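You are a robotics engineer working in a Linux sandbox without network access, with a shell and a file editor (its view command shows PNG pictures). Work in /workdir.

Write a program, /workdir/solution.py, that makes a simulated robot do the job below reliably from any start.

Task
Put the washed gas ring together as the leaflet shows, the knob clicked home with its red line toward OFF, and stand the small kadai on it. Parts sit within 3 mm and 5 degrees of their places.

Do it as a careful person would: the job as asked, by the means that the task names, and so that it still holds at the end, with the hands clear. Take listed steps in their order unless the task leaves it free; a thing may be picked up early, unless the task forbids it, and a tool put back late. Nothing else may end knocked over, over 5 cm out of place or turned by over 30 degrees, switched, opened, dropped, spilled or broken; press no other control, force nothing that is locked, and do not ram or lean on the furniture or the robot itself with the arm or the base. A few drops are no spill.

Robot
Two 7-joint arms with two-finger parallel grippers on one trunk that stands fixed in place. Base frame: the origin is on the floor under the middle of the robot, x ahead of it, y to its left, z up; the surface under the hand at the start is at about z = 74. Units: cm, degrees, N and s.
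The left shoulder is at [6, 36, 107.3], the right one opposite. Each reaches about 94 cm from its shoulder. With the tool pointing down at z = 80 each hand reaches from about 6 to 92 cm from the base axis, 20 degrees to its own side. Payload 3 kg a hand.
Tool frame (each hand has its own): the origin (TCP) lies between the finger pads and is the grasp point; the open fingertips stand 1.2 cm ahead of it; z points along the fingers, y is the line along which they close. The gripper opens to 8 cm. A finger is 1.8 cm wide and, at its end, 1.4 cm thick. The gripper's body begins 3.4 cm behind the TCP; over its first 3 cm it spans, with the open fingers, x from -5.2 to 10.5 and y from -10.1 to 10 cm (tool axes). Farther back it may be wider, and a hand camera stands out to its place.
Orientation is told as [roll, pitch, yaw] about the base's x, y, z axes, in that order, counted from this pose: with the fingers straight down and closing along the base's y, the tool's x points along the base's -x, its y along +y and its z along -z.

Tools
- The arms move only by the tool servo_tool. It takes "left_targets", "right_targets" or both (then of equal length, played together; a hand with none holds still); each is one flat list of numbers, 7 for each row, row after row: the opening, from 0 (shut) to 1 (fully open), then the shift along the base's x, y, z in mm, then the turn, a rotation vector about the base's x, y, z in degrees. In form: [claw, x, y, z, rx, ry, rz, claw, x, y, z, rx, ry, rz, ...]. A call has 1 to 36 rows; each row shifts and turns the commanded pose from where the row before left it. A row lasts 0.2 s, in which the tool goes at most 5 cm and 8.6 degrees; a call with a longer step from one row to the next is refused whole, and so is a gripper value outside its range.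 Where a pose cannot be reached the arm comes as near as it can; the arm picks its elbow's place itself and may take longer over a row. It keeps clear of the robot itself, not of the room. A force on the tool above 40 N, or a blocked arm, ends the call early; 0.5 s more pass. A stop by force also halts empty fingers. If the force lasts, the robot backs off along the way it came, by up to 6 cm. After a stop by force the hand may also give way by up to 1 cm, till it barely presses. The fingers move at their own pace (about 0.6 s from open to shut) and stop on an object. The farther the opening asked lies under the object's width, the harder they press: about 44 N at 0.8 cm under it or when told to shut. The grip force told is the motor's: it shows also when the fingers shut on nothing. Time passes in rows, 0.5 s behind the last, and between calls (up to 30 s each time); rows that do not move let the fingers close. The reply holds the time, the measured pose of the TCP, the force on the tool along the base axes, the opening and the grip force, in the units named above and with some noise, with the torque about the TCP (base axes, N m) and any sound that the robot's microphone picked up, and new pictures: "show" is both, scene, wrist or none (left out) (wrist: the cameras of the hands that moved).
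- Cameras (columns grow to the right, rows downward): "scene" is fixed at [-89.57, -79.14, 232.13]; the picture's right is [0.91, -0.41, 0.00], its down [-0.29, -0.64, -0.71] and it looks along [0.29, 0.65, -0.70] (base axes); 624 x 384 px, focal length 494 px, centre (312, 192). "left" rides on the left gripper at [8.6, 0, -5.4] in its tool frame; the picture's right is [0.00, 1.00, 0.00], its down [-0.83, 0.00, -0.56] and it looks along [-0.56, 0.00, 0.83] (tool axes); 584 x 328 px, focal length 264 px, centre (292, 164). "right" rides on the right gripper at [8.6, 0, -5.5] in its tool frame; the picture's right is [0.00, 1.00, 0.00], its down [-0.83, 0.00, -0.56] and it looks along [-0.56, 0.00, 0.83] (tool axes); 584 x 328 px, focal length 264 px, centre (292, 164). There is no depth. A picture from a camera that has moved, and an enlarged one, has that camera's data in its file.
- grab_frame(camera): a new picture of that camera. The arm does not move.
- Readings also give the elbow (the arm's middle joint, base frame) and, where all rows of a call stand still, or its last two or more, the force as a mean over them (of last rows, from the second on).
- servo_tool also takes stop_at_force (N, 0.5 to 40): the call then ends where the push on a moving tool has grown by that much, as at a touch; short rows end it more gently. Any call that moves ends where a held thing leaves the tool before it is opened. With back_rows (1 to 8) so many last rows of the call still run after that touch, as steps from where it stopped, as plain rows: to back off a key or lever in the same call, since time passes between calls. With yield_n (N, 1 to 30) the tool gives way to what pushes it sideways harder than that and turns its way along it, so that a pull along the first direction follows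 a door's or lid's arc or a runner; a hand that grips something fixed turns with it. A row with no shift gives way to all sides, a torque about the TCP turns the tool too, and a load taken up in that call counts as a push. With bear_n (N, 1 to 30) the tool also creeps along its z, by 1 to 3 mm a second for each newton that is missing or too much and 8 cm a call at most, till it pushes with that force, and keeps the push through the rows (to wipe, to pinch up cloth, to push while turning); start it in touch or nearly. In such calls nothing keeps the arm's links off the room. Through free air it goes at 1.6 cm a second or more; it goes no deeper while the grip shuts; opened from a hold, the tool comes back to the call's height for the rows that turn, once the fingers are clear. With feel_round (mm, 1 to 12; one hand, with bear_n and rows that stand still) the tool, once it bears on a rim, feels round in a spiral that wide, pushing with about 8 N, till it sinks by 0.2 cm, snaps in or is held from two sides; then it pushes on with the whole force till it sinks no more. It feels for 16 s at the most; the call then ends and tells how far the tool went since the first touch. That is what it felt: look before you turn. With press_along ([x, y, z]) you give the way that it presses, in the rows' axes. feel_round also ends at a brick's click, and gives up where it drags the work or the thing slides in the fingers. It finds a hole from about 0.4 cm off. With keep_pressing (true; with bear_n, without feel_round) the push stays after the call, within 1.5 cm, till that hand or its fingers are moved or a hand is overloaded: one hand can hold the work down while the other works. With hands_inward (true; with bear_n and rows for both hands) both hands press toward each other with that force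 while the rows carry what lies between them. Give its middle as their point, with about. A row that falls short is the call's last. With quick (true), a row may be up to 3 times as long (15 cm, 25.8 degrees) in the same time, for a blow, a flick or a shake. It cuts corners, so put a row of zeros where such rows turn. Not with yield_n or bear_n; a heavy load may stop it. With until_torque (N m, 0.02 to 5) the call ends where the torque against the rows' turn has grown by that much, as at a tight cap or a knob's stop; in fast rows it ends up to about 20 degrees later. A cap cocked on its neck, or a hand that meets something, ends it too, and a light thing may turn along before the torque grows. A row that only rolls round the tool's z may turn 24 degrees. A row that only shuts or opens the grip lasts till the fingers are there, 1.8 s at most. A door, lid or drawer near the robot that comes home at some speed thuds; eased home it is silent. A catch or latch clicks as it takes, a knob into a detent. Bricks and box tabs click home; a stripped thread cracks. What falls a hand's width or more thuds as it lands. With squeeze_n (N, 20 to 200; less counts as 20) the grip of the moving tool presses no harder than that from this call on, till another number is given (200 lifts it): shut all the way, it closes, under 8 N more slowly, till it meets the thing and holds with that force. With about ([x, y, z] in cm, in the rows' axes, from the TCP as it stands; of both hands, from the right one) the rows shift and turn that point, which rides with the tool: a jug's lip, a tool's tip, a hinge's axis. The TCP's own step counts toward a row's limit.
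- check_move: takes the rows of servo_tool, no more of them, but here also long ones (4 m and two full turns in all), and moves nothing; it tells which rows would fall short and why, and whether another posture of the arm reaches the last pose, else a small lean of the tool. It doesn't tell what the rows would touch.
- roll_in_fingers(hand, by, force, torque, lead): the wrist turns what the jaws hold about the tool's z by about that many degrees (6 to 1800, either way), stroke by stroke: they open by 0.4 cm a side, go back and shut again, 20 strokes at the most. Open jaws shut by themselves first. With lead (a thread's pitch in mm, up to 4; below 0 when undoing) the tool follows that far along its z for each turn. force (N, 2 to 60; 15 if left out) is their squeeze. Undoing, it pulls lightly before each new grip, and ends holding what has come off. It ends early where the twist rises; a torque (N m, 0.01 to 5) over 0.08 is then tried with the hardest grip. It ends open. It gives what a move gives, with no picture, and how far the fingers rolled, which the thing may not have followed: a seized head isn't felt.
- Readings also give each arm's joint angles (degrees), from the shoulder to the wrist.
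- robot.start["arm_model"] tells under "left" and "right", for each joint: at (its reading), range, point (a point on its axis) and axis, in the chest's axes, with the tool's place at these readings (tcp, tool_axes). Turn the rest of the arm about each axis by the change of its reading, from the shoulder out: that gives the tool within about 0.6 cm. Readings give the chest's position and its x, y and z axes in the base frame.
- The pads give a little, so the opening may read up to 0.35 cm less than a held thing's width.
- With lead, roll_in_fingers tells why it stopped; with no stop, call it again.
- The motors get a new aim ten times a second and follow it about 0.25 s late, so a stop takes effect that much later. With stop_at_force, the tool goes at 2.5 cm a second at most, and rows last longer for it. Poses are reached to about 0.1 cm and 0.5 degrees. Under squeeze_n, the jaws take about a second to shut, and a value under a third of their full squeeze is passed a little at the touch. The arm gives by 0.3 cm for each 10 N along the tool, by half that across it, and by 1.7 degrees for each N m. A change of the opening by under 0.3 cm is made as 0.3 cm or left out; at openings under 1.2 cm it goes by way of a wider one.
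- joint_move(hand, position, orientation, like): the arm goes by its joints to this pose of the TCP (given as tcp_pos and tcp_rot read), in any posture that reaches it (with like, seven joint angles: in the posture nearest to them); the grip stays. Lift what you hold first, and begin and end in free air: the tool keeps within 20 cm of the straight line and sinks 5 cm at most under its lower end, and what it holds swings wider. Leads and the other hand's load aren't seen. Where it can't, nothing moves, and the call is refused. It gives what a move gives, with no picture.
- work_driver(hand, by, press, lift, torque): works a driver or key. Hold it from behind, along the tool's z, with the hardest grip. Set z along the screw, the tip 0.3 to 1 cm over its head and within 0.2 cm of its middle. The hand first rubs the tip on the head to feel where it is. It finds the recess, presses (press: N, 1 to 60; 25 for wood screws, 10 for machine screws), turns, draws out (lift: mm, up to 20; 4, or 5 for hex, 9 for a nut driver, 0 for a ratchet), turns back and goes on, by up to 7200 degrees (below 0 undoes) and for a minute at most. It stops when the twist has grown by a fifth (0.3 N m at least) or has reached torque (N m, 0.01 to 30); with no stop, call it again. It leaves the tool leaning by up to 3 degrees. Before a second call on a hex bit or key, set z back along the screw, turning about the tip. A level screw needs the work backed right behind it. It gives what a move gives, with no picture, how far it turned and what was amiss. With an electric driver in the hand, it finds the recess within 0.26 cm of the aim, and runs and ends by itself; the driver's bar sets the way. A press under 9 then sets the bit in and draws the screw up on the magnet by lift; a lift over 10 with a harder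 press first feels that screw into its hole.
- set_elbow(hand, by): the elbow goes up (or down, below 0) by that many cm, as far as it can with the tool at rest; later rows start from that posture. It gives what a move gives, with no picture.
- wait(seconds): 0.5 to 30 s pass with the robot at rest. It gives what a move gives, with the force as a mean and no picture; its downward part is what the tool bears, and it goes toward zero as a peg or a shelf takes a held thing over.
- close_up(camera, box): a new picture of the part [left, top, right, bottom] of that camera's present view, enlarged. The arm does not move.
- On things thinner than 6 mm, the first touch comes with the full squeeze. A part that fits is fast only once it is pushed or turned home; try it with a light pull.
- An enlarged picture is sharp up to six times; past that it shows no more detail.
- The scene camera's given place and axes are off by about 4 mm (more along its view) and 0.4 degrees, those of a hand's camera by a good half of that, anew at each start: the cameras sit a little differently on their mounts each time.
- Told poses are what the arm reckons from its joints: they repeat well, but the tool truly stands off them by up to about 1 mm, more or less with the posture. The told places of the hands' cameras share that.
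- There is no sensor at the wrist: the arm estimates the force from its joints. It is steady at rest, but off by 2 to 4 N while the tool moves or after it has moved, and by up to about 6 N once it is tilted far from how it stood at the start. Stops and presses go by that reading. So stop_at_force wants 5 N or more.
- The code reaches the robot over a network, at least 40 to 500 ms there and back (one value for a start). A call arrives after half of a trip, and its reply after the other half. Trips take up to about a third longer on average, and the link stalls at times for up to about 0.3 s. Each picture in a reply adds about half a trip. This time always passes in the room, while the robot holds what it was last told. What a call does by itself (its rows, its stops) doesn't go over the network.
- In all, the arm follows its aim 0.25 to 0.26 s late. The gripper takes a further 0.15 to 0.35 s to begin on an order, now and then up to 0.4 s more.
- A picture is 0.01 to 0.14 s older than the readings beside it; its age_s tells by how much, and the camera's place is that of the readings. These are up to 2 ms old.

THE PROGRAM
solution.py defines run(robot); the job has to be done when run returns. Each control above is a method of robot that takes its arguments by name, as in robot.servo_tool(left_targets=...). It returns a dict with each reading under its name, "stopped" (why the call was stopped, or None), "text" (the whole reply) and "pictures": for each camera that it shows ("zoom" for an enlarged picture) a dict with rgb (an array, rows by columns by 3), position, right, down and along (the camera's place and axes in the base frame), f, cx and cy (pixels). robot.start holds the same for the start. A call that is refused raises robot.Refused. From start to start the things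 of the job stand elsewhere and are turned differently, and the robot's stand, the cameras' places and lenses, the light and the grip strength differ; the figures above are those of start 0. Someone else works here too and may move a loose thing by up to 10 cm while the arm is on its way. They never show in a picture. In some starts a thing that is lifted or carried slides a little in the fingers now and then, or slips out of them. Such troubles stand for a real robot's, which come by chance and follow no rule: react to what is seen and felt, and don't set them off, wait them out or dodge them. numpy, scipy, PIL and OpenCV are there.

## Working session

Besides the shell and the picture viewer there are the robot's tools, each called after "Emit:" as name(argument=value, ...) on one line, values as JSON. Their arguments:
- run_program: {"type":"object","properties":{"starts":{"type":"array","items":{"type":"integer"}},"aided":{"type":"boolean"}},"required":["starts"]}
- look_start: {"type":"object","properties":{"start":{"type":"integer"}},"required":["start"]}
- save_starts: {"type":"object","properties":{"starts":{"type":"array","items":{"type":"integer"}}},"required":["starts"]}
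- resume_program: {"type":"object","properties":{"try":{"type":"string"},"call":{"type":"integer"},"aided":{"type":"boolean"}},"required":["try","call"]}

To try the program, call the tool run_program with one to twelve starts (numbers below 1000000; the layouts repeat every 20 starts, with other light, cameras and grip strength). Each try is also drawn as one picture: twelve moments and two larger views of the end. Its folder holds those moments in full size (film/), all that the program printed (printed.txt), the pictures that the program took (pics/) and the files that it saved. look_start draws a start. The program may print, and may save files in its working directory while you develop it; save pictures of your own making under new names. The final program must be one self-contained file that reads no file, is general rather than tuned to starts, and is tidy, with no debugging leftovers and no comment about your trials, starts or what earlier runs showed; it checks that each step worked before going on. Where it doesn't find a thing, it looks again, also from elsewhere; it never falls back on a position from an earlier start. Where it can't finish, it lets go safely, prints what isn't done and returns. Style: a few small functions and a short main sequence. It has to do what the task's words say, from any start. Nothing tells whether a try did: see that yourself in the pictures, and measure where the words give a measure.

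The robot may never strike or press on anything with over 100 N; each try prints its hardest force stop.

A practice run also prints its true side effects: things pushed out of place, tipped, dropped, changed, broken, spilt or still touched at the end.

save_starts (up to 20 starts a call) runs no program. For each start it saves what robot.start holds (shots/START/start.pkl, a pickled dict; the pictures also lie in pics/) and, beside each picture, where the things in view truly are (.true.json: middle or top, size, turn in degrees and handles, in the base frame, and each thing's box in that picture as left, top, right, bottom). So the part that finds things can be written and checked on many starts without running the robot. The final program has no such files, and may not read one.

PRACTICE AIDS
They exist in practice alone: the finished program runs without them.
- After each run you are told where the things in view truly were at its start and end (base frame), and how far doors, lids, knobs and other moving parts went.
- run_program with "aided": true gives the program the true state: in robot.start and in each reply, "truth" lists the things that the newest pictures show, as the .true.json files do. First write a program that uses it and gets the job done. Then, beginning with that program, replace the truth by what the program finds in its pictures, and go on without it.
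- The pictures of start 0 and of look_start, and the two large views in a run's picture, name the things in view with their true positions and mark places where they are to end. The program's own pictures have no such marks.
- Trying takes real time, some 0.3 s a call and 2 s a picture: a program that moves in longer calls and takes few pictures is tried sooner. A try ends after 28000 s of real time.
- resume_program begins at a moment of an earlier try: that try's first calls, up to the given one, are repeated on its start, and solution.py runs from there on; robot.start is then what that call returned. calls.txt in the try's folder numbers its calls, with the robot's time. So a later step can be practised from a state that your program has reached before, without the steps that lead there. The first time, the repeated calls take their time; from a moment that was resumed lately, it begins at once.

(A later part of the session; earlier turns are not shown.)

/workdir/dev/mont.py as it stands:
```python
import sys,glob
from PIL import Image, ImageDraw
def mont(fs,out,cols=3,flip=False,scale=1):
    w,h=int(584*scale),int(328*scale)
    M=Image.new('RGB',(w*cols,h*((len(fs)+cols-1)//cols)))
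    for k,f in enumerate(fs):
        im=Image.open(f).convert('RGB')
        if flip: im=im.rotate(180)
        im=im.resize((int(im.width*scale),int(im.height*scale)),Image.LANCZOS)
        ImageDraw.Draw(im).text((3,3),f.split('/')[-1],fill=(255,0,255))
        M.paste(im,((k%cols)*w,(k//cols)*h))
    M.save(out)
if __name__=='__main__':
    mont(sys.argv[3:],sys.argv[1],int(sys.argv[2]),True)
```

```bash
cd /workdir && cat src/d_hands.py src/e_table.py
```

```text
# ---------------------------------------------------------------- the hands
# A hand's frame has its origin at the TCP, z toward the wrist and the camera on the side of -x.

CAMERA_MOUNT = pose(-8.55, 0, 5.44, pitch=-34.2) @ pose(roll=180, yaw=90)
FINGER_EDGES = np.vstack([line(ends[:3], ends[3:], 14) for ends in [
    (-0.857, 1.405, -1.037, -0.85, 1.424, 0.333), (-0.833, 0.944, -0.995, -0.84, 0.943, 0.322),
    (-0.862, 0.8, 0.477, 0.648, 0.798, 0.483), (0.814, 0.654, 0.493, 0.783, -0.064, 0.488),
    (0.896, 0.004, 0.51, 0.913, 0.001, -0.263), (-0.747, 0.827, -1.158, -0.719, 0.016, -1.161),
    (-0.85, 1.541, 0.446, -0.94, 2.107, 1.425), (0.941, 0.808, 0.481, 0.981, 1.054, 0.908)]])
BODY = [block(-2.2, 2.2, -10.3, 10.3, 3.4, 11), block(-11.2, -2, -1.9, 1.9, 4.9, 10), block(2, 5.4, -1.9, 1.9, 4.6, 9)]
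SHOULDER, ARM_REACH, STIFFNESS = (6, 36, 107.3), 70, 33


def fingers(width):
    return [block(-1, 1, side * (width / 2 + inner), side * (width / 2 + outer), bottom, top) for side in (-1, 1)
            for inner, outer, bottom, top in ((0, 1.5, -1.2, 0.5), (0.7, 2.7, 0.5, 3.5))]


def raised(place, height):
    return pose(z=height) @ place


class Setback(Exception):
    """Something did not go as meant; the step may be tried again."""


class Hand:
    def __init__(self, robot, name):
        self.robot, self.name = robot, name
        self.side = 1 if name == "left" else -1
        self.shoulder = np.multiply(SHOULDER, (1, self.side, 1))
        self.read(robot.start)
        self.opening, self.mount = self.width, CAMERA_MOUNT
        self.taken_from = None      # while it holds a part: its pose as it took it
        self.calibrate(robot.start["pictures"][name])

    def read(self, reply):
        self.pose = pose(*reply[self.name + "_tcp_pos"], *reply[self.name + "_tcp_rot"])
        self.force = np.array(reply[self.name + "_force"])
        self.width = reply[self.name + "_grip_width"]
        return reply

    def calibrate(self, data):
        """Finds where the camera truly sits from how it sees the fingers."""
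        edges = FINGER_EDGES + [0, self.width / 2, 0]
        edges = np.vstack([edges, edges * [1, -1, 1]])
        error = Picture(data, self.mount).fit(edges, pose(), [0.3] * 3 + [0.05] * 3, reaches=(12, 8, 5, 3, 2, 2))
        self.mount = inv(error) @ self.mount

    def bearing(self, place):
        """The yaw at which the wrist is in the middle of its range there."""
        return bearing_of(place[:2, 3] - self.shoulder[:2]) - 45 * self.side

    def twist(self, place):
        return wrap(yaw_of(place) - self.bearing(place))

    def stretch(self, place):
        """The distance from the shoulder to the wrist."""
        x, y, z = apply(place, (0, 0, 20.7)) - self.shoulder
        return np.hypot(np.hypot(x, y) - 8.8, z)

    def figures(self, place):
        roll, pitch, _ = Rotation.from_matrix(place[:3, :3]).as_euler("xyz", degrees=True)
        return np.r_[place[:3, 3], roll, pitch, self.bearing(place) + self.twist(place)]

    def rows(self, start, end, shares):
        """Rows through these shares of the way, turning as the wrist's range allows."""
        start, end = self.figures(start), self.figures(end)
        way = [pose(*(start + share * (end - start))) for share in shares]
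        return [[self.opening / 8, *10 * (b[:3, 3] - a[:3, 3]),
                 *Rotation.from_matrix(b[:3, :3] @ a[:3, :3].T).as_rotvec(degrees=True)] for a, b in zip(way, way[1:])]

    def targets(self, rows):
        return {self.name + "_targets": np.ravel(rows).tolist()}

    def can_reach(self, places):
        rows = [row for a, b in zip([self.pose, *places], places) for row in self.rows(a, b, np.linspace(0, 1, 4))]
        return "every row is in reach" in self.robot.check_move(**self.targets(rows))["text"]

    def play(self, rows, **options):
        for first in range(0, len(rows), 36):
            reply = self.read(self.robot.servo_tool(**self.targets(rows[first:first + 36]), **options))
            if self.taken_from is not None and self.width < 0.15:
                raise Setback("the part has slipped out of the fingers")
            if reply["stopped"]:
                break
        return reply

    def move(self, target, pace=3.0):
        """Goes smoothly through free air, at about pace cm a row."""
        change = self.figures(target) - self.figures(self.pose)
        time = np.linspace(0, 1, 3 + int(max(norm(change[:3]) / pace, abs(change[3:]).sum() / 5.4)))
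        reply = self.play(self.rows(self.pose, target, [*(time * time * (3 - 2 * time)), 1]))
        if reply["stopped"] or norm(self.pose[:3, 3] - target[:3, 3]) > 1.5:
            raise Setback(f"the {self.name} hand did not arrive: {reply['stopped'] or 'out of reach'}")

    def travel(self, target, height):
        """Goes up to the height, over to the target and down to it; a short way it goes straight."""
        change = self.figures(target) - self.figures(self.pose)
        if norm(change[:2]) > 2 or abs(change[3:]).sum() > 15:
            if self.pose[2, 3] < height - 1:
                self.move(raised(self.pose, height - self.pose[2, 3]))
            if target[2, 3] < height - 1:
                self.move(raised(target, height - target[2, 3]))
        self.move(target)

    def feel(self, target, pace, short=0.0):
        """Goes down slowly, stopping at a touch; says whether it got to within short of the target."""
        for _ in range(3):
            count = 2 + int(norm(target[:3, 3] - self.pose[:3, 3]) / pace)
            stopped = self.play(self.rows(self.pose, target, np.linspace(0, 1, count)), stop_at_force=7)["stopped"]
            if not stopped or self.pose[2, 3] - target[2, 3] < short:
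                break
        return self.pose[2, 3] - target[2, 3] < short

    def open_to(self, opening):
        self.opening = opening
        self.play([[opening / 8, 0, 0, 0, 0, 0, 0]] * 2)

    def let_go(self, opening, back):
        """Opens the fingers and draws them back along their length."""
        self.taken_from = None
        self.open_to(opening)
        self.move(self.pose @ pose(z=3), pace=0.7)
        self.move(self.pose @ pose(z=back - 3))

    def look(self):
        return Picture(self.robot.grab_frame(camera=self.name)["pictures"][self.name], self.pose @ self.mount)

    def close_up(self, picture, points):
        """An enlarged picture of where these points show."""
        pixels, size = picture.pixels(points), np.array(picture.rgb.shape[1::-1])
        middle = (pixels.min(0) + pixels.max(0)) / 2
        half = size / 2 * np.clip(((np.ptp(pixels, axis=0) + 30) / size).max(), 0.3, 1)
        middle = np.clip(middle, half, size - half)
        box = np.r_[middle - half, middle + half].round().astype(int).tolist()
        return Picture(self.robot.close_up(camera=self.name, box=box)["pictures"]["zoom"], picture.camera)

    def park(self):
        place = pose(34, 56 * self.side, 110)
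        if norm(self.pose[:3, 3] - place[:3, 3]) > 3:
            self.travel(place, 102)


# ---------------------------------------------------------------- what is where

SEEN = 0.45
VIEWPOINTS = [{"left": (53, 42), "right": (53, -14)}, {"left": (68, 30), "right": (66, -8)},
              {"left": (40, 20), "right": (42, -34)}, {"left": (58, 60), "right": (64, -34)}]
SEARCH_ORDER = [STOVE, POT_REST, DRIP_TRAY, KADAI, FLAME_RING, KNOB, BASE, TOP]
LYING = (0.5, 0.5, 0.05, 0.1, 0.1, 0.5)
FREE = (0.3, 0.3, 0.3, 1, 1, 2)
HELD = (0.2, 0.04, 0.2, 0.3, 1, 2)


class Table:
    """The places of the things, as last seen."""

    def __init__(self):
        self.places, self.trays = {}, []

    def in_the_way(self, shape, hand):
        """All that may hide the shape from the hand's camera."""
        things = [(other.solids, place) for other, place in self.places.items() if other is not shape]
        return things + [(fingers(hand.width), hand.pose)]

    def obstacles(self, shape):
        """Points on the edges of all but the shape."""
        things = [apply(place, other.edges[:, 0]) for other, place in self.places.items() if other is not shape]
        rims = [apply(place, rectangle(x - inset, y - inset, TRAY_RIM)[:, 0])
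                for place, x, y in self.trays for inset in (0, 0.6)]
        return np.vstack(things + rims)

    def top(self, but=None):
        """The height of the highest thing."""
        return self.obstacles(but)[:, 2].max()

    def level(self, points):
        """The height of what a thing would stand on at these points."""
        level = np.full(len(points), TABLE_Z)
        for place, x, y in self.trays:
            level[(abs(apply(inv(place), points)[:, :2]) < (x, y)).all(1)] = TABLE_Z + TRAY_FLOOR
        if STOVE in self.places:
            level[side_gap(np.array(STOVE.solids[0]), apply(inv(self.places[STOVE]), points)) < 0] = PLATE_Z
        return level

    def standing_places(self, picture, shape, middle, reach):
        """Places in view, round the middle, where the shape could stand on the table or on the stove."""
        steps = span(reach, min(1.6 * picture.pixel_size(pose(*middle, TABLE_Z)), 0.3))
        points = grid(steps, steps) + (*middle, 0)
        points[:, 2] = PLATE_Z if shape is STOVE else self.level(points)
        return shifted(pose(), points[picture.shows(points)])

    def taken(self, shape, place):
        """Whether the middle of another thing is there."""
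        middles = [apply(where, (*BURNER, 0) if other is STOVE else (0, 0, 0))
                   for other, where in self.places.items() if other is not shape]
        return any(norm(middle[:2] - place[:2, 3]) < 3 for middle in middles)

    def search(self, hand, picture, shape, middle, reach):
        """The best sighting of the shape standing within reach of the middle."""
        places = self.standing_places(picture, shape, middle, reach)
        guesses = [best_turn(picture, shape, place) for place in likely_places(picture, shape, shape.circles, places, 5)
                   if not self.taken(shape, place)]
        return best_of(measure(picture, shape, guess, self.in_the_way(shape, hand), LYING, least=0.55) for guess in guesses)

    def survey(self, hands, shapes):
        """Looks for the shapes from above, from further places as long as one is missing."""
        for shape in shapes:
            self.places.pop(shape, None)
        views = []
        for viewpoints in VIEWPOINTS:
            for hand in hands:
                if hand.pose[2, 3] < 102:
                    hand.park()
            for hand in hands:
                hand.opening = 8
                hand.travel(pose(*viewpoints[hand.name], 113.5, pitch=25), 110)
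            pictures = [hand.look() for hand in hands]
            views += pictures
            if len(self.trays) < 2:
                self.trays = find_trays(views)
            for shape in [shape for shape in SEARCH_ORDER if shape in shapes and shape not in self.places]:
                score, place = best_of(self.search(hand, picture, shape, picture.camera[:2, 3], 50)
                                       for hand, picture in zip(hands, pictures))
                if score > SEEN:
                    self.places[shape] = place
            if all(shape in self.places for shape in shapes):
                break

    def sharpen(self, hand, picture, shape, guess, slack, pivot=None):
        """The shape's pose once more, from an enlarged picture."""
        others = self.in_the_way(shape, hand)
        edges = picture.visible(shape.sharp, shape, guess, others)
        enlarged = hand.close_up(picture, apply(guess, edges[:, 0]))
        return enlarged.fit(enlarged.visible(edges, shape, guess, others), guess, slack, pivot)

    def refine(self, hand, picture, shape, slack=FREE):
        """Measures the shape anew where it was; says whether it is there."""
        before, others = self.places[shape], self.in_the_way(shape, hand)
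        edges, steps = picture.visible(shape.edges, shape, before, others), span(1, picture.pixel_size(before))
        guesses = [before, *likely_places(picture, shape, edges, shifted(before, grid(steps, steps)), 1, False)]
        if shape.period and shape is not STOVE:
            guesses += [best_turn(picture, shape, guess) for guess in guesses]
        score, place = best_of(measure(picture, shape, guess, others, slack) for guess in guesses)
        if score > SEEN:
            self.places[shape] = self.sharpen(hand, picture, shape, place, slack)
        return score > SEEN

    def find_again(self, hand, picture, shape, slack=FREE):
        """Measures the shape anew where it was, or else near there."""
        if not self.refine(hand, picture, shape, slack):
            score, place = self.search(hand, picture, shape, self.places[shape][:2, 3], 12)
            if score < SEEN:
                raise Setback(f"the {shape.name} is not where it was")
            self.places[shape] = self.sharpen(hand, picture, shape, place, slack)

    def find_in_hand(self, hand, picture, shape, held):
        """The pose of the shape in the hand, which may have slid from where it was held."""
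        others, steps = self.in_the_way(shape, hand), span(1.6, 0.08)
        slides = grid(steps, [0], steps) @ hand.pose[:3, :3].T
        places = np.vstack([shifted(hand.pose @ pose(pitch=pitch) @ held, slides) for pitch in span(30, 3)])
        edges = picture.visible(shape.edges, shape, hand.pose @ held, others)
        guesses = [hand.pose @ held, *likely_places(picture, shape, edges, places, 1, False)]
        score, place = best_of(measure(picture, shape, guess, others, HELD, hand.pose) for guess in guesses)
        if score < SEEN:
            raise Setback(f"the {shape.name} is not seen in the hand")
        now = inv(self.sharpen(hand, picture, shape, place, HELD, hand.pose)) @ hand.pose
        if shape is KADAI:      # its handles are out of view, but the fingers stay on the same spot of its wall
            now = pose(yaw=bearing_of(inv(held)[:2, 3]) - bearing_of(now[:2, 3])) @ now
        self.places[shape] = hand.pose @ inv(now)
        return inv(now)


def find_trays(pictures):
    """The drying trays: the pose of each, half its length and half its width."""
    xs, ys = np.arange(10, 100, 0.25), np.arange(-70, 95, 0.25)
    points = grid(xs, ys, [TABLE_Z + TRAY_RIM]).reshape(len(ys), len(xs), 3)
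    mask = np.max([cv2.remap(tray_colour(picture.rgb), np.float32(picture.pixels(points)), None, cv2.INTER_LINEAR)
                   for picture in pictures], axis=0) > 0.6
    mask = cv2.morphologyEx(np.uint8(mask), cv2.MORPH_OPEN, np.ones((3, 3)))
    boxes = [cv2.minAreaRect(np.float32(points[contour[:, 0, 1], contour[:, 0, 0], :2]))
             for contour in cv2.findContours(mask, cv2.RETR_EXTERNAL, cv2.CHAIN_APPROX_SIMPLE)[0]]
    return [(pose(*middle, TABLE_Z, yaw=angle), size[0] / 2, size[1] / 2) for middle, size, angle in boxes if min(size) > 15]
```

```bash
cd /workdir && cat src/f_job.py; echo ------; cat dev/hooks.py; echo -----; cat dev/build.sh dev/sum.sh dev/ov.py
```

```text
# ---------------------------------------------------------------- choosing a grip

def clearance(place, opening, points):
    """The least gap between the points and a hand that comes down to this place."""
    points = apply(inv(place), points)
    points = points[(points[:, 2] > -3) & (norm(points[:, :2], axis=1) < 14)]
    gaps = [np.maximum(side_gap(solid, points), solid[6] - points[:, 2]) for solid in np.array(BODY + fingers(opening))]
    return np.min(gaps, initial=2)


def strain(hand, place, opening, obstacles):
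    """How awkward it is for the hand to work at this place."""
    tight = max(0, 1.2 - clearance(place, opening, obstacles))
    far = max(0, hand.stretch(place) - ARM_REACH + 12)
    twist = hand.twist(place)
    return 15 * tight ** 3 + 0.05 * far ** 2 + (twist / 110) ** 6 + ((twist - 45 * hand.side) / 150) ** 2


def upright(place):
    return pose(*place[:3, 3], yaw=yaw_of(place))


def ways_to_carry(hand, table, step):
    """Each way for this hand to take the part to its seat, easiest first: effort, pick-up pose, seat, set-down pose."""
    place, obstacles, ways = table.places[step.part], table.obstacles(step.part), []
    place = upright(place) if tilt_of(place) < 8 else place
    seats = [table.places[STOVE] @ step.seat @ pose(yaw=turn) for turn in range(0, 360, step.part.period or 30)]
    for grip in step.grips:
        pick = place @ grip
        effort = strain(hand, pick, step.opening, obstacles) + norm(hand.figures(pick) - hand.figures(hand.pose)) ** 0.5 / 10
        for seat in seats:
            turn = abs(hand.figures(seat @ grip)[5] - hand.figures(pick)[5])
            ways.append((effort + turn / 100 + strain(hand, seat @ grip, step.opening, obstacles), pick, seat, seat @ grip))
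    return sorted(ways, key=lambda way: way[0])


def choose_grip(hands, table, step):
    """The hand, its pose for picking the part up, and the part's pose on its seat; the other hand is parked."""
    ways = {hand: ways_to_carry(hand, table, step) for hand in hands}
    ranking = sorted(hands, key=lambda hand: ways[hand][0][0])
    for hand, other in (ranking, ranking[::-1]):
        other.park()
        for _, pick, seat, put in ways[hand][:15]:
            if hand.can_reach([raised(pick, 10), pick, raised(put, 8), put]):
                return hand, pick, seat
    raise Setback(f"no hand reaches both the {step.part.name} and its place")


# ---------------------------------------------------------------- fitting one part

def approach(hands, table, step):
    """Brings a hand over the part, following it if it is moved; gives the hand, its grip and the seat."""
    for _ in range(6):
        hand, pick, seat = choose_grip(hands, table, step)
        hand.opening = step.opening
        hand.travel(pick @ pose(z=step.hover), table.top() + 4)
        before = table.places[step.part]
        table.find_again(hand, hand.look(), step.part)
        after = table.places[step.part]
        turn = wrap(yaw_of(after) - yaw_of(before), step.part.period) if step.part.period else 0
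        if norm(after[:3, 3] - before[:3, 3]) < 0.4 and abs(turn) < 2 and abs(tilt_of(after) - tilt_of(before)) < 5:
            return hand, pose(*after[:3, 3], yaw=turn) @ pose(*-before[:3, 3]) @ pick, seat
    raise Setback(f"the {step.part.name} is not seen steadily")


def pick_up(hand, table, step, pick):
    """Takes the part; gives its pose in the hand."""
    place = table.places[step.part]
    hand.move(pick @ pose(z=3.5))
    if not table.refine(hand, hand.look(), step.part) or norm(table.places[step.part][:3, 3] - place[:3, 3]) > 0.4:
        raise Setback(f"the {step.part.name} has been moved")
    if not hand.feel(pick, 0.25, short=0.4):
        raise Setback(f"something is in the way at the {step.part.name}")
    hand.open_to(0)
    if abs(hand.width - step.width) > 0.3:
        raise Setback(f"the fingers did not close on the {step.part.name}")
    hand.taken_from, held = hand.pose, inv(hand.pose) @ place
    hand.move(raised(hand.pose, 2), pace=0.5)
    return table.find_in_hand(hand, hand.look(), step.part, held)


def seat_now(table, step, seat):
    """The seat, turned like this one, on the mate as it was last seen."""
    own = table.places[STOVE] @ step.seat
    turn = wrap(yaw_of(seat) - yaw_of(own))
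    turn = turn - wrap(turn, step.part.period) if step.part.period else turn
    x, y = (own if step.mate is STOVE else table.places[step.mate])[:2, 3]
    return pose(x, y, PLATE_Z + step.seat[2, 3], yaw=yaw_of(own) + turn)


def line_up(hand, table, step, seat, held):
    """Brings the part over its seat by sight; gives the hand's pose for seating it, and its pose in the hand."""
    hand.travel(seat @ inv(held) @ pose(*step.peek), table.top(step.part) + 2 + hand.pose[2, 3] - (hand.pose @ held)[2, 3])
    picture = hand.look()
    held = table.find_in_hand(hand, picture, step.part, held)
    table.find_again(hand, picture, step.mate, LYING)
    seat = seat_now(table, step, seat)
    hand.move(raised(seat @ inv(held), 3.2))
    held = table.find_in_hand(hand, hand.look(), step.part, held)
    return seat @ inv(held), held


def press_home(hand, limit):
    """Pushes down by little steps till there is a click; says whether there was one."""
    at_rest = hand.force[2]
    for _ in range(20):
        clicked = hand.play([[0, 0, 0, -1.2, 0, 0, 0]]).get("heard")
        if clicked or hand.force[2] - at_rest > limit:
            break
    hand.move(raised(hand.pose, max(0, hand.force[2] - at_rest) / STIFFNESS))
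    return bool(clicked)


def set_down(hand, step, target):
    """Lowers the part onto its seat; says whether it went home."""
    if step.press:
        return all(hand.feel(raised(target, z), 0.2, short=0.4) for z in (2, 1, 0.3)) and press_home(hand, step.press)
    return all(hand.feel(raised(target, z), 0.2, short=0.35) for z in (2, 1, -0.05))


def is_seated(hand, table, step):
    picture = hand.look()
    table.find_again(hand, picture, step.part)
    table.refine(hand, picture, step.mate, LYING)
    place = table.places[step.part]
    error = inv(seat_now(table, step, place)) @ place
    return norm(error[:2, 3]) < 0.2 and abs(error[2, 3]) < 0.3 and tilt_of(error) < 3.5 and abs(yaw_of(error)) < 3


def fit_part(hands, table, step):
    """One try at taking the part to its seat; says whether it sits right."""
    hand, pick, seat = approach(hands, table, step)
    held = pick_up(hand, table, step, pick)
    for _ in range(3):
        target, held = line_up(hand, table, step, seat, held)
        if set_down(hand, step, target):
            break
        hand.move(raised(hand.pose, 3))
    else:
        raise Setback(f"the {step.part.name} does not go onto its seat")
    table.places[step.part] = hand.pose @ held
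    hand.let_go(step.opening, step.hover)
    return is_seated(hand, table, step)


def free_hands(hands, table, step):
    """Puts back what a hand still holds and lifts the hands clear."""
    for hand in hands:
        if hand.taken_from is not None and hand.width > 0.15:
            hand.travel(raised(hand.taken_from, 3), hand.taken_from[2, 3] + table.top(step.part) - TABLE_Z + 2)
            hand.feel(hand.taken_from, 0.2)
        if hand.pose[2, 3] < 100:
            hand.let_go(max(step.opening, hand.width), 8)


def do_step(hands, table, step):
    """Fits the part, looking for it anew after each setback; says whether it sits right."""
    for _ in range(8):
        try:
            if step.part not in table.places:
                table.survey(hands, [later.part for later in STEPS[STEPS.index(step):]])
            if step.part not in table.places:
                return False
            if fit_part(hands, table, step):
                return True
        except Setback as setback:
            print(setback)
            free_hands(hands, table, step)
            table.places.pop(step.part, None)
    return False


def run(robot):
    hands, table = [Hand(robot, "left"), Hand(robot, "right")], Table()
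    table.survey(hands, SEARCH_ORDER)
    to_do = list(STEPS)
    while to_do and do_step(hands, table, to_do[0]):
        to_do.pop(0)
    for hand in hands:
        hand.park()
    if to_do:
        print("Not done:", ", ".join(step.part.name for step in to_do))
------


# ================= dev hooks
import pickle, time as _time, traceback
from PIL import Image
_KEY={'single':STOVE,'drip':DRIP_TRAY,'base':BASE,'flame':FLAME_RING,'burner top':TOP,'pot rest':POT_REST,'ring knob':KNOB,'kadai':KADAI}
_S={'truth':{},'n':0,'t':0,'log':[],'calls':0}
def _truth(r):
    for t in r.get('truth') or []:
        for k,s in _KEY.items():
            if k in t['name']:
                c=t['centre']; z=t['foot_top_z'][0]; y=t['yaw']+90
                _S['truth'][s]=({STOVE:pose(c[0],c[1],80,yaw=y)@pose(-9.8,-4.2),POT_REST:pose(c[0],c[1],z,yaw=y+45),KNOB:pose(c[0],c[1],z,yaw=y+90)}.get(s,pose(c[0],c[1],z,yaw=y)),t['tilt'])
class _Robot:
    def __init__(s,r): s._r=r; s.start=r.start; s.Refused=r.Refused; _truth(r.start)
    def __getattr__(s,n):
        def f(**k):
            r=getattr(s._r,n)(**k); _truth(r); _S['t']=r.get('t',_S['t']); _S['calls']+=1
            if r.get('stopped') or r.get('heard'): _p('   !',n,(r.get('stopped') or '')[:90],r.get('heard'))
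            if n=='check_move' and 'every row' not in r['text']: _p('   check',r['text'][:150])
            return r
        return f
def _p(*a): print('%6.1f #%d'%(_S['t'],_S['calls']),*a)
def _f(T): return '[%.2f %.2f %.2f | %.1f %.1f %.1f]'%(*T[:3,3],*Rotation.from_matrix(T[:3,:3]).as_euler('xyz',degrees=True))
def _err(s,T):
    if s not in _S['truth']: return ''
    U,tilt=_S['truth'][s]
    return ' err %s yaw %.1f truetilt %s'%((T[:3,3]-U[:3,3]).round(2),wrap(yaw_of(T)-yaw_of(U),s.period) if s.period else 0,tilt)
def _wrap(owner,name,after):
    g=globals(); fn=getattr(owner,name) if owner else g[name]
    def w(*a,**k):
        r=fn(*a,**k); after(r,*a,**k); return r
    setattr(owner,name,w) if owner else g.__setitem__(name,w)
def _draw(p,sets,tag):
    im=(255*(p.rgb/255)**.7).astype(np.uint8)
    for pts,col in sets:
        for u,v in p.pixels(pts):
            if abs(u)<5000 and abs(v)<5000: cv2.circle(im,(int(round(u)),int(round(v))),1,col,-1)
    _S['n']+=1; Image.fromarray(im).save('o%03d_%s.jpg'%(_S['n'],tag.replace(' ','_')),quality=88); return 'o%03d'%_S['n']
_wrap(None,'best_of',lambda r,x:_S.__setitem__('score',r[0]))
_wrap(Hand,'close_up',lambda r,*a:_S.__setitem__('zoom',r))
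def _sharp(r,table,hand,picture,shape,guess,slack,pivot=None):
    z=_S['zoom']; oth=table.in_the_way(shape,hand); e=z.visible(shape.sharp,shape,r,oth)
    n=_draw(z,[(apply(r,e[:,0]),(255,0,255))],shape.name)
    _p('   see',hand.name[0],n,shape.name,'score %.2f vis %.2f'%(_S['score'],len(e)/len(shape.sharp)),_f(r),_err(shape,r))
    if SAVE: _S['log'].append(dict(name=shape.name,place=r,others=oth,truth=_S['truth'].get(shape),hand=hand.pose,opening=hand.opening,zoom=dict(rgb=z.rgb.astype(np.uint8),f=z.f,cx=z.centre[0]+.5,cy=z.centre[1]+.5),full=dict(rgb=picture.rgb.astype(np.uint8),f=picture.f,cx=picture.centre[0]+.5,cy=picture.centre[1]+.5),camera=z.camera))
_wrap(Table,'sharpen',_sharp)
_wrap(Table,'refine',lambda r,t,h,p,s,*a:r or _p('   NOT FOUND',s.name,'%.2f'%_S['score'],_draw(p,[(apply(t.places[s],s.edges[:,0]),(255,0,255))],'lost '+s.name)))
_wrap(Table,'find_in_hand',lambda r,t,h,p,s,held:(norm(r[:3,3]-held[:3,3])>.12 or norm(r[:3,:3]-held[:3,:3])>.04) and _p('   held',_f(r),'was',_f(held),'w',h.width))
_wrap(Table,'survey',lambda r,t,hands,shapes:[_p('survey',s.name,_f(t.places[s])+_err(s,t.places[s]) if s in t.places else 'MISSING') for s in shapes])
_wrap(Table,'search',lambda r,t,h,p,s,m,reach:reach<20 and _p('      search',h.name,s.name,'%.2f'%r[0],r[1] is not None and _f(r[1])))
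_wrap(None,'find_trays',lambda r,v:_p('trays',[(_f(a),round(x*2,1),round(y*2,1)) for a,x,y in r]))
_wrap(None,'choose_grip',lambda r,hands,t,step,*a:_p('grip',step.part.name,r[0].name,_f(r[1]),'seat',_f(r[2]),'clear %.1f'%clearance(r[1],step.opening,t.obstacles(step.part))))
_wrap(Hand,'feel',lambda r,h,T,*a,**k:(not r or norm(h.pose[:3,3]-T[:3,3])>.15) and _p('   feel off',(h.pose[:3,3]-T[:3,3]).round(2),'F',h.force))
_wrap(Hand,'open_to',lambda r,h,o:o<8 and _p('   open',o,'w',h.width,'F',h.force))
_wrap(None,'is_seated',lambda r,h,t,step:_p('SEATED' if r else 'NOT SEATED',step.part.name,_f(inv(seat_now(t,step,t.places[step.part]))@t.places[step.part])))
_play=Hand.play
def _pl(h,rows,**k):
    r=_play(h,rows,**k)
    if len(rows)==1: _p('   row',h.pose[:3,3].round(2),h.force,h.width)
    return r
Hand.play=_pl
_sb=Setback.__init__
def _sbi(s,*a): _sb(s,*a); _p('SETBACK',*a)
Setback.__init__=_sbi
_run=run
def run(robot):
    t0=_time.process_time()
    try: _run(_Robot(robot))
    except Exception: traceback.print_exc(file=__import__('sys').stdout)
    if SAVE: pickle.dump(_S['log'],open('log.pkl','wb'))
    _p('END cpu %.0f'%(_time.process_time()-t0)); print(' '*1500)
-----
cd /workdir; cat src/*.py > solution.py
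if [ "$1" != final ]; then echo "SAVE=${1:-0}" >> solution.py; cat dev/hooks.py >> solution.py; fi
python3 -c "
import numpy as np
exec(open('solution.py').read())
print('ok',len(open('solution.py').read().splitlines()))"
# summary of runs: sum.sh 014 [pattern]
for d in /workdir/runs/$1_*; do echo "== $(basename $d)"; grep -E "${2:-SETBACK|NOT SEATED|held |Traceback|Error|Not done|END|MISSING|check|limit|thud|SEATED kadai|SEATED knob}" $d/printed.txt | cut -c1-${3:-150}; done
import sys,glob; sys.path.insert(0,'dev')
from mont import mont
d=sys.argv[1]; fs=sorted(glob.glob(f'runs/{d}/o*.jpg'))
if len(sys.argv)>2:
    want=[]
    for a in sys.argv[2:]:
        if a[0].isdigit():
            x=[int(v) for v in a.split('-')]; want+=[f for f in fs if x[0]<=int(f.split('/')[-1][1:4])<=x[-1]]
        else: want+=[f for f in fs if a in f]
    fs=want
mont(fs,'pics/a.png',3 if len(fs)>4 else 2)
```

```bash
cd /workdir && ls runs | tail -20; cat runs/014_start3/printed.txt | cut -c1-190 | head -150
```

```text
009_start1
009_start11
009_start14
009_start16
009_start18
009_start2
009_start5
009_start7
009_start9
010_start1
011_start1
012_start0
012_start1
012_start5
012_start9
013_start1
014_start0
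014_start2
014_start3
014_start4
   6.5 #5 trays [('[51.24 46.00 74.00 | 0.0 0.0 1.3]', 35.7, 28.0), ('[51.78 -18.40 74.00 | 0.0 0.0 85.6]', 28.4, 36.0)]
   6.5 #5 survey stove [42.90 10.07 79.99 | 0.0 -0.0 -9.8] err [-0.12 -0.1  -0.01] yaw 0.2 truetilt 0
   6.5 #5 survey pot rest [60.12 51.09 74.38 | 0.0 -0.0 39.7] err [-0.08 -0.01 -0.02] yaw -0.3 truetilt 0
   6.5 #5 survey drip tray [42.08 51.13 74.38 | -0.0 -0.0 -0.0] err [ 0.18 -0.07 -0.02] yaw 0.0 truetilt 0
   6.5 #5 survey kadai [59.53 -19.59 74.40 | 0.0 -0.0 174.8] err [-0.27 -0.09  0.  ] yaw -1.2 truetilt 0
   6.5 #5 survey flame ring [38.59 -16.17 74.40 | -0.0 0.0 0.0] err [-0.21  0.03  0.  ] yaw 0.0 truetilt 0
   6.5 #5 survey knob [46.63 -28.24 74.40 | 0.0 -0.0 98.6] err [-0.17  0.06 -0.  ] yaw 8.6 truetilt 0
   6.5 #5 survey burner base [44.70 -7.58 74.40 | 0.0 0.0 0.0] err [-0.2   0.12  0.  ] yaw 0.0 truetilt 0
   6.5 #5 survey burner top [45.93 -21.47 74.40 | -0.0 0.0 0.0] err [-0.17  0.13  0.  ] yaw 0.0 truetilt 0
  13.8 #7 grip drip tray left [42.08 51.13 76.08 | 0.0 0.0 -0.0] seat [56.02 12.07 80.00 | 0.0 -0.0 -9.8] clear 1.4
  18.4 #11    see l o001 drip tray score 0.84 vis 0.90 [41.97 51.18 74.37 | -0.2 0.1 -0.0]  err [ 0.07 -0.02 -0.03] yaw 0.0 truetilt 0
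  20.4 #14    see l o002 drip tray score 0.84 vis 0.80 [41.94 51.17 74.35 | 0.0 0.0 -0.0]  err [ 0.04 -0.03 -0.05] yaw 0.0 truetilt 0
  26.2 #16    open 0 w 5.54 F [ 1.6  0.3 -0.7]
  28.3 #19    see l o003 drip tray score 0.83 vis 0.61 [41.98 51.17 76.37 | -0.2 -0.3 0.0]  err [-0.02 -0.03 -0.03] yaw 0.0 truetilt 0
  34.2 #23    see l o004 drip tray score 0.69 vis 0.61 [50.69 13.08 84.94 | 0.3 -0.6 -9.8]  err [-0.01 -0.02  0.04] yaw 0.0 truetilt 0
  34.2 #24    see l o005 stove score 0.73 vis 0.70 [43.04 10.08 79.92 | -0.0 0.0 -9.8]  err [ 0.02 -0.09 -0.08] yaw 0.2 truetilt 0
  36.3 #27    see l o006 drip tray score 0.67 vis 0.61 [56.09 12.08 83.23 | -0.0 0.1 -9.9]  err [-0.01 -0.02  0.03] yaw 0.0 truetilt 1
  47.4 #35    see l o007 drip tray score 0.67 vis 0.86 [56.13 12.10 79.89 | 0.2 1.1 -9.9]  err [ 0.03  0.   -0.11] yaw 0.0 truetilt 0
  47.4 #36    see l o008 stove score 0.86 vis 0.47 [43.07 10.07 79.85 | -0.0 0.1 -9.9]  err [ 0.05 -0.1  -0.15] yaw 0.1 truetilt 0
  47.4 #36 SEATED drip tray [-0.07 0.03 -0.11 | 0.2 1.1 0.0]
  47.4 #37 grip burner base left [44.70 -7.58 76.10 | 0.0 0.0 -80.0] seat [56.20 12.06 81.03 | 0.0 0.1 20.1] clear 1.1
  53.5 #41    see l o009 burner base score 0.61 vis 0.81 [44.85 -7.71 74.33 | -0.1 -0.1 0.0]  err [-0.05 -0.01 -0.07] yaw 0.0 truetilt 0
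  55.4 #44    see l o010 burner base score 0.64 vis 0.81 [44.85 -7.73 74.30 | -0.1 -0.0 0.0]  err [-0.05 -0.03 -0.1 ] yaw 0.0 truetilt 0
  61.1 #46    open 0 w 5.32 F [-1.2 -0.6  5.2]
  63.2 #49    see l o011 burner base score 0.77 vis 0.68 [44.87 -7.66 76.24 | -0.1 0.0 0.0]  err [-0.03 -0.06 -0.06] yaw 0.0 truetilt 0
  67.9 #53    see l o012 burner base score 0.72 vis 0.68 [56.26 12.12 88.96 | 0.3 0.1 20.1]  err [ 0.06  0.02 -0.04] yaw 0.0 truetilt 0
  67.9 #54    see l o013 stove score 0.78 vis 0.71 [43.04 10.04 79.85 | -0.0 0.1 -9.8]  err [ 0.02 -0.13 -0.15] yaw 0.2 truetilt 0
  70.0 #57    see l o014 burner base score 0.67 vis 0.68 [56.16 12.03 84.44 | 0.0 -0.1 20.1]  err [-0.04 -0.07 -0.06] yaw 0.0 truetilt 0
  77.2 #61    open 6.8 w 6.82 F [2.3 0.1 3.1]
  80.6 #65    see l o015 burner base score 0.58 vis 0.81 [56.16 12.03 81.13 | -0.1 0.1 20.1]  err [-0.04 -0.07 -0.07] yaw 0.0 truetilt 0
  80.6 #66    see l o016 stove score 0.45 vis 0.36 [43.01 10.03 79.92 | -0.0 0.1 -9.9]  err [-0.01 -0.13 -0.08] yaw 0.1 truetilt 0
  80.6 #66 SEATED burner base [0.02 0.01 -0.07 | -0.1 0.1 -0.0]
  80.6 #67 grip flame ring left [38.59 -16.17 75.90 | 0.0 0.0 -30.0] seat [56.15 12.01 82.69 | -0.0 0.1 -9.9] clear 1.1
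  86.6 #71    see l o017 flame ring score 0.84 vis 0.79 [38.76 -16.24 74.34 | -0.0 0.1 -0.0]  err [-0.04 -0.04 -0.06] yaw 0.0 truetilt 0
  88.4 #74    see l o018 flame ring score 0.82 vis 0.78 [38.76 -16.26 74.29 | -0.1 0.1 -0.0]  err [-0.04 -0.06 -0.11] yaw 0.0 truetilt 0
  93.9 #76    open 0 w 5.72 F [ 0.1 -2.3  1.3]
  96.0 #79    see l o019 flame ring score 0.86 vis 0.74 [38.79 -16.22 76.35 | -0.1 -0.0 -0.0]  err [-0.01 -0.02 -0.05] yaw 0.0 truetilt 0
 101.5 #83    see l o020 flame ring score 0.72 vis 0.74 [56.22 11.98 90.72 | 0.0 0.0 -10.0]  err [ 0.02 -0.02 -0.08] yaw 0.0 truetilt 0
 101.5 #84    see l o021 burner base score 0.61 vis 0.81 [56.19 12.03 81.10 | -0.1 0.1 20.1]  err [-0.01 -0.07 -0.1 ] yaw 0.0 truetilt 0
 103.6 #87    see l o022 flame ring score 0.68 vis 0.74 [56.19 12.04 85.99 | 0.1 0.1 -10.0]  err [-0.01  0.04 -0.11] yaw 0.0 truetilt 0
 111.0 #91    open 7.1 w 7.11 F [ 1.5 -0.4  1.5]
 114.4 #95    see l o023 flame ring score 0.75 vis 0.79 [56.31 12.05 82.75 | 0.0 0.0 -10.2]  err [ 0.01  0.05 -0.05] yaw 0.0 truetilt 0
 114.4 #96    see l o024 burner base score 0.81 vis 0.32 [56.24 12.07 81.13 | -0.1 0.1 20.1]  err [ 0.04 -0.03 -0.07] yaw 0.0 truetilt 0
 114.4 #96 SEATED flame ring [0.06 -0.00 -0.05 | 0.0 0.0 0.0]
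 121.6 #99 grip burner top right [45.93 -21.47 76.10 | 0.0 0.0 40.0] seat [56.15 12.01 83.39 | -0.0 0.1 -9.9] clear 0.8
 127.2 #103    see r o025 burner top score 0.81 vis 0.70 [46.01 -21.63 74.35 | -0.3 0.1 0.0]  err [-0.09 -0.03 -0.05] yaw 0.0 truetilt 0
 129.1 #106    see r o026 burner top score 0.81 vis 0.70 [46.06 -21.63 74.33 | -0.0 -0.1 0.0]  err [-0.04 -0.03 -0.07] yaw 0.0 truetilt 0
 135.1 #108    open 0 w 5.76 F [ 0.2 -0.3  0.6]
 137.1 #111    see r o027 burner top score 0.72 vis 0.63 [46.05 -21.57 76.32 | 0.3 -0.4 0.1]  err [-0.05  0.03 -0.08] yaw 0.0 truetilt 0
 142.8 #115    see r o028 burner top score 0.77 vis 0.65 [56.28 12.10 91.31 | 0.1 0.4 -10.1]  err [-0.02  0.   -0.09] yaw 0.0 truetilt 1
 142.8 #116    see r o029 flame ring score 0.80 vis 0.78 [56.24 12.04 82.69 | -0.0 0.0 -10.2]  err [-0.06  0.04 -0.11] yaw 0.0 truetilt 0
 144.9 #119    see r o030 burner top score 0.64 vis 0.65 [56.32 12.02 86.69 | 0.2 -0.2 -9.6]  err [ 0.02  0.02 -0.11] yaw 0.0 truetilt 0
 152.1 #123    open 7.2 w 7.17 F [-0.2 -1.7  0.7]
 155.5 #127    see r o031 burner top score 0.80 vis 0.72 [56.19 12.04 83.41 | -0.1 -0.6 -10.1]  err [-0.01 -0.06 -0.09] yaw 0.0 truetilt 0
 155.5 #128    see r o032 flame ring score 0.61 vis 0.16 [56.10 11.88 82.69 | -0.0 0.0 -10.2]  err [-0.2  -0.12 -0.11] yaw 0.0 truetilt 0
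 155.5 #128 SEATED burner top [0.06 0.17 -0.09 | -0.1 -0.6 0.0]
 163.7 #131 grip pot rest left [55.97 56.09 79.78 | 0.0 0.0 -50.3] seat [56.14 12.01 79.89 | 0.1 0.1 35.1] clear 2.0
 167.0 #134    see l o033 pot rest score 0.76 vis 0.81 [60.26 51.04 74.27 | -0.1 0.1 39.7]  err [ 0.06 -0.06 -0.13] yaw -0.3 truetilt 0
 169.0 #137    see l o034 pot rest score 0.71 vis 0.68 [60.24 51.07 74.30 | -0.1 0.1 39.7]  err [ 0.04 -0.03 -0.1 ] yaw -0.3 truetilt 0
 174.3 #139    open 0 w 0.4 F [-1.2  0.   2.8]
 176.3 #142    see l o035 pot rest score 0.72 vis 0.57 [60.17 51.10 76.22 | 0.3 0.1 40.0]  err [-0.03 -0.    0.02] yaw 0.0 truetilt 0
 182.3 #146    see l o036 pot rest score 0.74 vis 0.59 [56.16 12.00 87.74 | 1.2 0.0 34.9]  err [-0.04  0.    0.14] yaw -0.1 truetilt 1
 182.3 #146    held [6.32 0.01 -5.52 | 1.0 0.0 90.1] was [6.44 0.01 -5.37 | -0.3 0.0 90.0] w 0.4
 182.3 #147    see l o037 drip tray score 0.62 vis 0.41 [56.11 12.09 79.90 | 0.2 1.0 -9.9]  err [ 0.01 -0.01 -0.1 ] yaw 0.0 truetilt 0
 184.4 #150    see l o038 pot rest score 0.64 vis 0.59 [56.03 12.17 83.19 | 0.2 0.1 35.1]  err [ 0.03 -0.03 -0.11] yaw 0.1 truetilt 0
 192.0 #154    open 2.8 w 2.79 F [ 0.1 -0.6  1.4]
 195.4 #158    see l o039 pot rest score 0.72 vis 0.65 [56.15 12.05 79.87 | 0.0 0.2 125.4]  err [ 0.05  0.05 -0.13] yaw 0.4 truetilt 0
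 195.4 #159    see l o040 drip tray score 0.70 vis 0.54 [56.10 12.19 79.99 | 0.2 1.0 -9.9]  err [ 0.    0.09 -0.01] yaw 0.0 truetilt 0
 195.4 #159 SEATED pot rest [-0.14 0.04 -0.13 | 0.0 0.2 0.3]
 201.9 #162 grip knob right [46.63 -28.24 76.20 | 0.0 0.0 58.6] seat [42.45 6.78 80.22 | 0.1 0.0 80.1] clear 0.7
 207.0 #166    see r o041 knob score 0.75 vis 0.76 [46.70 -28.37 74.33 | 0.1 0.4 89.8]  err [-0.1  -0.07 -0.07] yaw -0.2 truetilt 0
 207.0 #167 grip knob right [46.70 -28.37 76.13 | 0.0 0.0 59.8] seat [42.45 6.78 80.22 | 0.1 0.0 80.1] clear 0.7
 208.9 #170    see r o042 knob score 0.76 vis 0.77 [46.71 -28.35 74.34 | 0.2 0.2 90.0]  err [-0.09 -0.05 -0.06] yaw 0.0 truetilt 0
 210.8 #173    see r o043 knob score 0.72 vis 0.77 [46.75 -28.32 74.33 | -0.1 -0.1 90.2]  err [-0.05 -0.02 -0.07] yaw 0.2 truetilt 0
 216.3 #175    open 0 w 2.82 F [-0.9 -1.8  0.3]
 218.3 #178    see r o044 knob score 0.63 vis 0.61 [46.71 -28.36 76.30 | -0.1 -0.3 92.3]  err [-0.09 -0.06 -0.  ] yaw 2.3 truetilt 0
 218.3 #178    held [0.00 0.01 -1.89 | -0.0 -0.3 32.0] was [-0.02 0.01 -1.93 | 0.3 0.2 29.7] w 2.82
 224.0 #182    see r o045 knob score 0.65 vis 0.58 [42.99 7.51 87.75 | -0.5 -0.2 81.1]  err [ 0.49  0.61 -0.45] yaw 6.1 truetilt 1
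 224.0 #182    held [0.86 0.04 -2.30 | -0.4 -0.7 33.2] was [0.00 0.01 -1.89 | -0.0 -0.3 32.0] w 2.79
 224.0 #183    see r o046 stove score 0.60 vis 0.24 [42.96 10.09 79.90 | -0.1 0.1 -9.8]  err [-0.06 -0.08 -0.1 ] yaw 0.2 truetilt 0
 226.2 #186    see r o047 knob score 0.64 vis 0.58 [42.48 6.85 83.52 | -0.1 -0.4 79.7]  err [ 0.48  0.65 -0.38] yaw 5.7 truetilt 1
 231.8 #189    ! servo_tool stopped in row 3 (right hand): the force on the tool changed by as much as was asked; the  None
 233.1 #190    ! servo_tool stopped in row 3 (right hand): the force on the tool changed by as much as was asked; the  None
 234.2 #191    ! servo_tool stopped in row 3 (right hand): the force on the tool changed by as much as was asked; the  None
 234.2 #191    feel off [ 0.01 -0.01  0.46] F [ 0.1 -2.   0.4]
 237.1 #195    see r o048 knob score 0.68 vis 0.57 [42.48 6.81 88.23 | -0.6 -0.8 77.6]  err [ 0.48  0.51 -0.37] yaw 4.6 truetilt 0
 237.1 #195    held [0.83 0.04 -2.26 | -1.1 -1.7 30.7] was [0.92 0.05 -2.32 | -0.6 -0.9 32.8] w 2.77
 237.1 #196    see r o049 stove score 0.62 vis 0.24 [42.97 10.07 79.89 | -0.1 0.1 -9.8]  err [-0.05 -0.1  -0.11] yaw 0.2 truetilt 0
 239.2 #199    see r o050 knob score 0.64 vis 0.57 [42.43 6.81 83.50 | -0.1 -0.3 79.8]  err [ 0.43  0.51 -0.4 ] yaw 3.8 truetilt 1
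 244.8 #202    ! servo_tool stopped in row 4 (right hand): the force on the tool changed by as much as was asked; the  None
 246.1 #203    ! servo_tool stopped in row 3 (right hand): the force on the tool changed by as much as was asked; the  None
 247.5 #204    ! servo_tool stopped in row 3 (right hand): the force on the tool changed by as much as was asked; the  None
 247.5 #204    feel off [ 0.05 -0.01  0.5 ] F [-0.1 -1.3  0.2]
 250.3 #208    see r o051 knob score 0.64 vis 0.57 [42.63 6.96 88.28 | 0.5 0.4 78.9]  err [ 0.43  0.56 -0.42] yaw 2.9 truetilt 0
 250.3 #209    see r o052 stove score 0.59 vis 0.24 [42.97 10.08 79.88 | -0.1 0.1 -9.8]  err [-0.05 -0.09 -0.12] yaw 0.2 truetilt 0
 252.5 #212    see r o053 knob score 0.66 vis 0.57 [42.39 6.83 83.46 | -0.1 0.3 79.3]  err [ 0.39  0.53 -0.34] yaw 2.3 truetilt 1
 258.1 #215    ! servo_tool stopped in row 4 (right hand): the force on the tool changed by as much as was asked; the  None
 259.4 #216    ! servo_tool stopped in row 3 (right hand): the force on the tool changed by as much as was asked; the  None
 260.6 #217    ! servo_tool stopped in row 3 (right hand): the force on the tool changed by as much as was asked; the  None
 260.6 #217    feel off [0.08 0.04 0.56] F [-0.2 -0.8  0.6]
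 262.1 #218 SETBACK the knob does not go onto its seat
the knob does not go onto its seat
 272.6 #222    ! servo_tool stopped in row 15 (right hand): the force on the tool changed by as much as was asked; the None
 274.1 #223    ! servo_tool stopped in row 2 (right hand): the force on the tool changed by as much as was asked; the  None
 275.4 #224    ! servo_tool stopped in row 2 (right hand): the force on the tool changed by as much as was asked; the  None
 275.4 #224    feel off [0.08 0.03 0.22] F [ 0.4 -1.4  0.2]
 276.9 #225    open 4.8 w 4.84 F [ 0.7 -1.3 -0.2]
 292.8 #233 survey knob [46.76 -28.17 74.40 | -0.0 -0.0 82.9] err [-0.14  0.13 -0.  ] yaw -0.1 truetilt 0
 292.8 #233 survey kadai [59.55 -19.56 74.40 | 0.0 -0.0 174.3] err [-0.25 -0.06  0.  ] yaw -1.7 truetilt 0
 296.4 #235 grip knob right [46.76 -28.17 76.20 | 0.0 0.0 52.9] seat [42.41 6.82 80.18 | 0.1 0.1 80.2] clear 0.6
 302.0 #239    see r o054 knob score 0.73 vis 0.77 [46.83 -28.31 74.38 | 0.4 0.6 83.0]  err [-0.07 -0.01 -0.02] yaw 0.0 truetilt 0
 303.9 #242    see r o055 knob score 0.72 vis 0.77 [46.85 -28.29 74.35 | 0.1 0.0 83.2]  err [-0.05  0.01 -0.05] yaw 0.2 truetilt 0
 309.2 #244    open 0 w 2.82 F [-0.5 -1.3  1.1]
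 311.2 #247    see r o056 knob score 0.68 vis 0.62 [46.83 -28.18 76.25 | 0.6 0.7 82.4]  err [-0.07  0.02 -0.15] yaw -0.6 truetilt 0
 311.2 #247    held [-0.01 -0.00 -1.83 | 0.5 0.6 29.6] was [-0.07 -0.11 -1.76 | 0.2 0.5 30.2] w 2.82
 317.0 #251    see r o057 knob score 0.59 vis 0.63 [42.30 6.71 88.23 | -0.7 -1.1 79.6]  err [-0.    0.01 -0.07] yaw 1.6 truetilt 1
 317.0 #252    see r o058 stove score 0.63 vis 0.24 [42.95 10.07 79.87 | -0.1 0.1 -9.8]  err [-0.07 -0.09 -0.13] yaw 0.2 truetilt 0
 319.1 #255    see r o059 knob score 0.62 vis 0.57 [42.85 7.47 83.09 | -0.7 -0.4 81.7]  err [ 0.45  0.57 -0.41] yaw 2.7 truetilt 0
 319.1 #255    held [0.72 0.05 -2.15 | -0.7 -0.8 30.3] was [-0.10 -0.00 -1.77 | -0.2 -0.3 28.7] w 2.79
 324.7 #258    ! servo_tool stopped in row 4 (right hand): the force on the tool changed by as much as was asked; the  None
 326.1 #259    ! servo_tool stopped in row 3 (right hand): the force on the tool changed by as much as was asked; the  None
 327.4 #260    ! servo_tool stopped in row 3 (right hand): the force on the tool changed by as much as was asked; the  None
 327.4 #260    feel off [0.02 0.08 0.54] F [-1.  -1.4 -0.4]
 330.2 #264    see r o060 knob score 0.60 vis 0.57 [42.50 6.93 88.22 | -0.0 -0.7 79.2]  err [ 0.4   0.53 -0.38] yaw 2.2 truetilt 1
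 330.2 #265    see r o061 stove score 0.59 vis 0.24 [42.98 10.07 79.88 | -0.0 0.1 -9.9]  err [-0.04 -0.09 -0.12] yaw 0.1 truetilt 0
 332.4 #268    see r o062 knob score 0.61 vis 0.57 [42.39 6.84 83.45 | 0.6 1.5 80.2]  err [ 0.39  0.54 -0.35] yaw 2.2 truetilt 1
 332.4 #268    held [0.69 0.05 -2.14 | -0.3 0.2 29.3] was [0.72 0.05 -2.14 | -1.0 -1.2 29.7] w 2.77
 338.1 #271    ! servo_tool stopped in row 4 (right hand): the force on the tool changed by as much as was asked; the  None
 339.3 #272    ! servo_tool stopped in row 3 (right hand): the force on the tool changed by as much as was asked; the  None
 340.6 #273    ! servo_tool stopped in row 3 (right hand): the force on the tool changed by as much as was asked; the  None
 340.6 #273    feel off [-0.01  0.01  0.53] F [ 0.8 -0.4 -1.2]
 343.4 #277    see r o063 knob score 0.57 vis 0.57 [42.40 6.79 88.20 | 0.2 0.0 79.5]  err [ 0.4   0.59 -0.4 ] yaw 1.5 truetilt 1
 343.4 #278    see r o064 stove score 0.63 vis 0.24 [42.96 10.10 79.88 | -0.0 0.1 -9.8]  err [-0.06 -0.07 -0.12] yaw 0.2 truetilt 0
 345.5 #281    see r o065 knob score 0.60 vis 0.57 [42.43 6.83 83.51 | -0.2 0.3 80.3]  err [ 0.43  0.63 -0.39] yaw 1.3 truetilt 1
 351.2 #284    ! servo_tool stopped in row 4 (right hand): the force on the tool changed by as much as was asked; the  None
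 352.6 #285    ! servo_tool stopped in row 3 (right hand): the force on the tool changed by as much as was asked; the  None
 353.8 #286    ! servo_tool stopped in row 3 (right hand): the force on the tool changed by as much as was asked; the  None
 353.8 #286    feel off [0.05 0.02 0.53] F [ 0.3 -1.3 -0.3]
 355.3 #287 SETBACK the knob does not go onto its seat
the knob does not go onto its seat
 365.6 #291    feel off [-0.02  0.04  0.01] F [ 0.2 -1.4  0.4]
 367.0 #292    open 4.8 w 4.77 F [ 0.2 -1.7 -0.8]
 382.7 #300 survey knob [46.63 -28.13 74.40 | -0.0 -0.0 78.2] err [-0.17  0.07 -0.  ] yaw -0.8 truetilt 0
 382.7 #300 survey kadai [59.50 -19.54 74.41 | 0.0 0.0 176.0] err [-0.3  -0.04  0.01] yaw 0.0 truetilt 0
 386.4 #302 grip knob right [46.63 -28.13 76.20 | 0.0 0.0 58.2] seat [42.40 6.85 80.18 | 0.1 0.0 80.2] clear 0.8
 392.2 #306    see r o066 knob score 0.75 vis 0.77 [46.68 -28.26 74.33 | 0.2 -0.2 79.1]  err [-0.12 -0.06 -0.07] yaw 0.1 truetilt 0
 394.1 #309    see r o067 knob score 0.73 vis 0.77 [46.71 -28.23 74.34 | -0.0 -0.0 79.0]  err [-0.09 -0.03 -0.06] yaw -0.0 truetilt 0
 400.1 #311    open 0 w 2.75 F [-0.5 -1.8  1.3]
 402.1 #314    see r o068 knob score 0.66 vis 0.60 [46.65 -28.22 76.32 | 0.2 -0.3 80.4]  err [-0.05 -0.02  0.02] yaw 1.4 truetilt 0
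 407.9 #318    see r o069 knob score 0.66 vis 0.57 [42.82 7.52 87.63 | 1.9 4.6 79.8]  err [ 0.42  0.62 -0.57] yaw -0.2 truetilt 0
```

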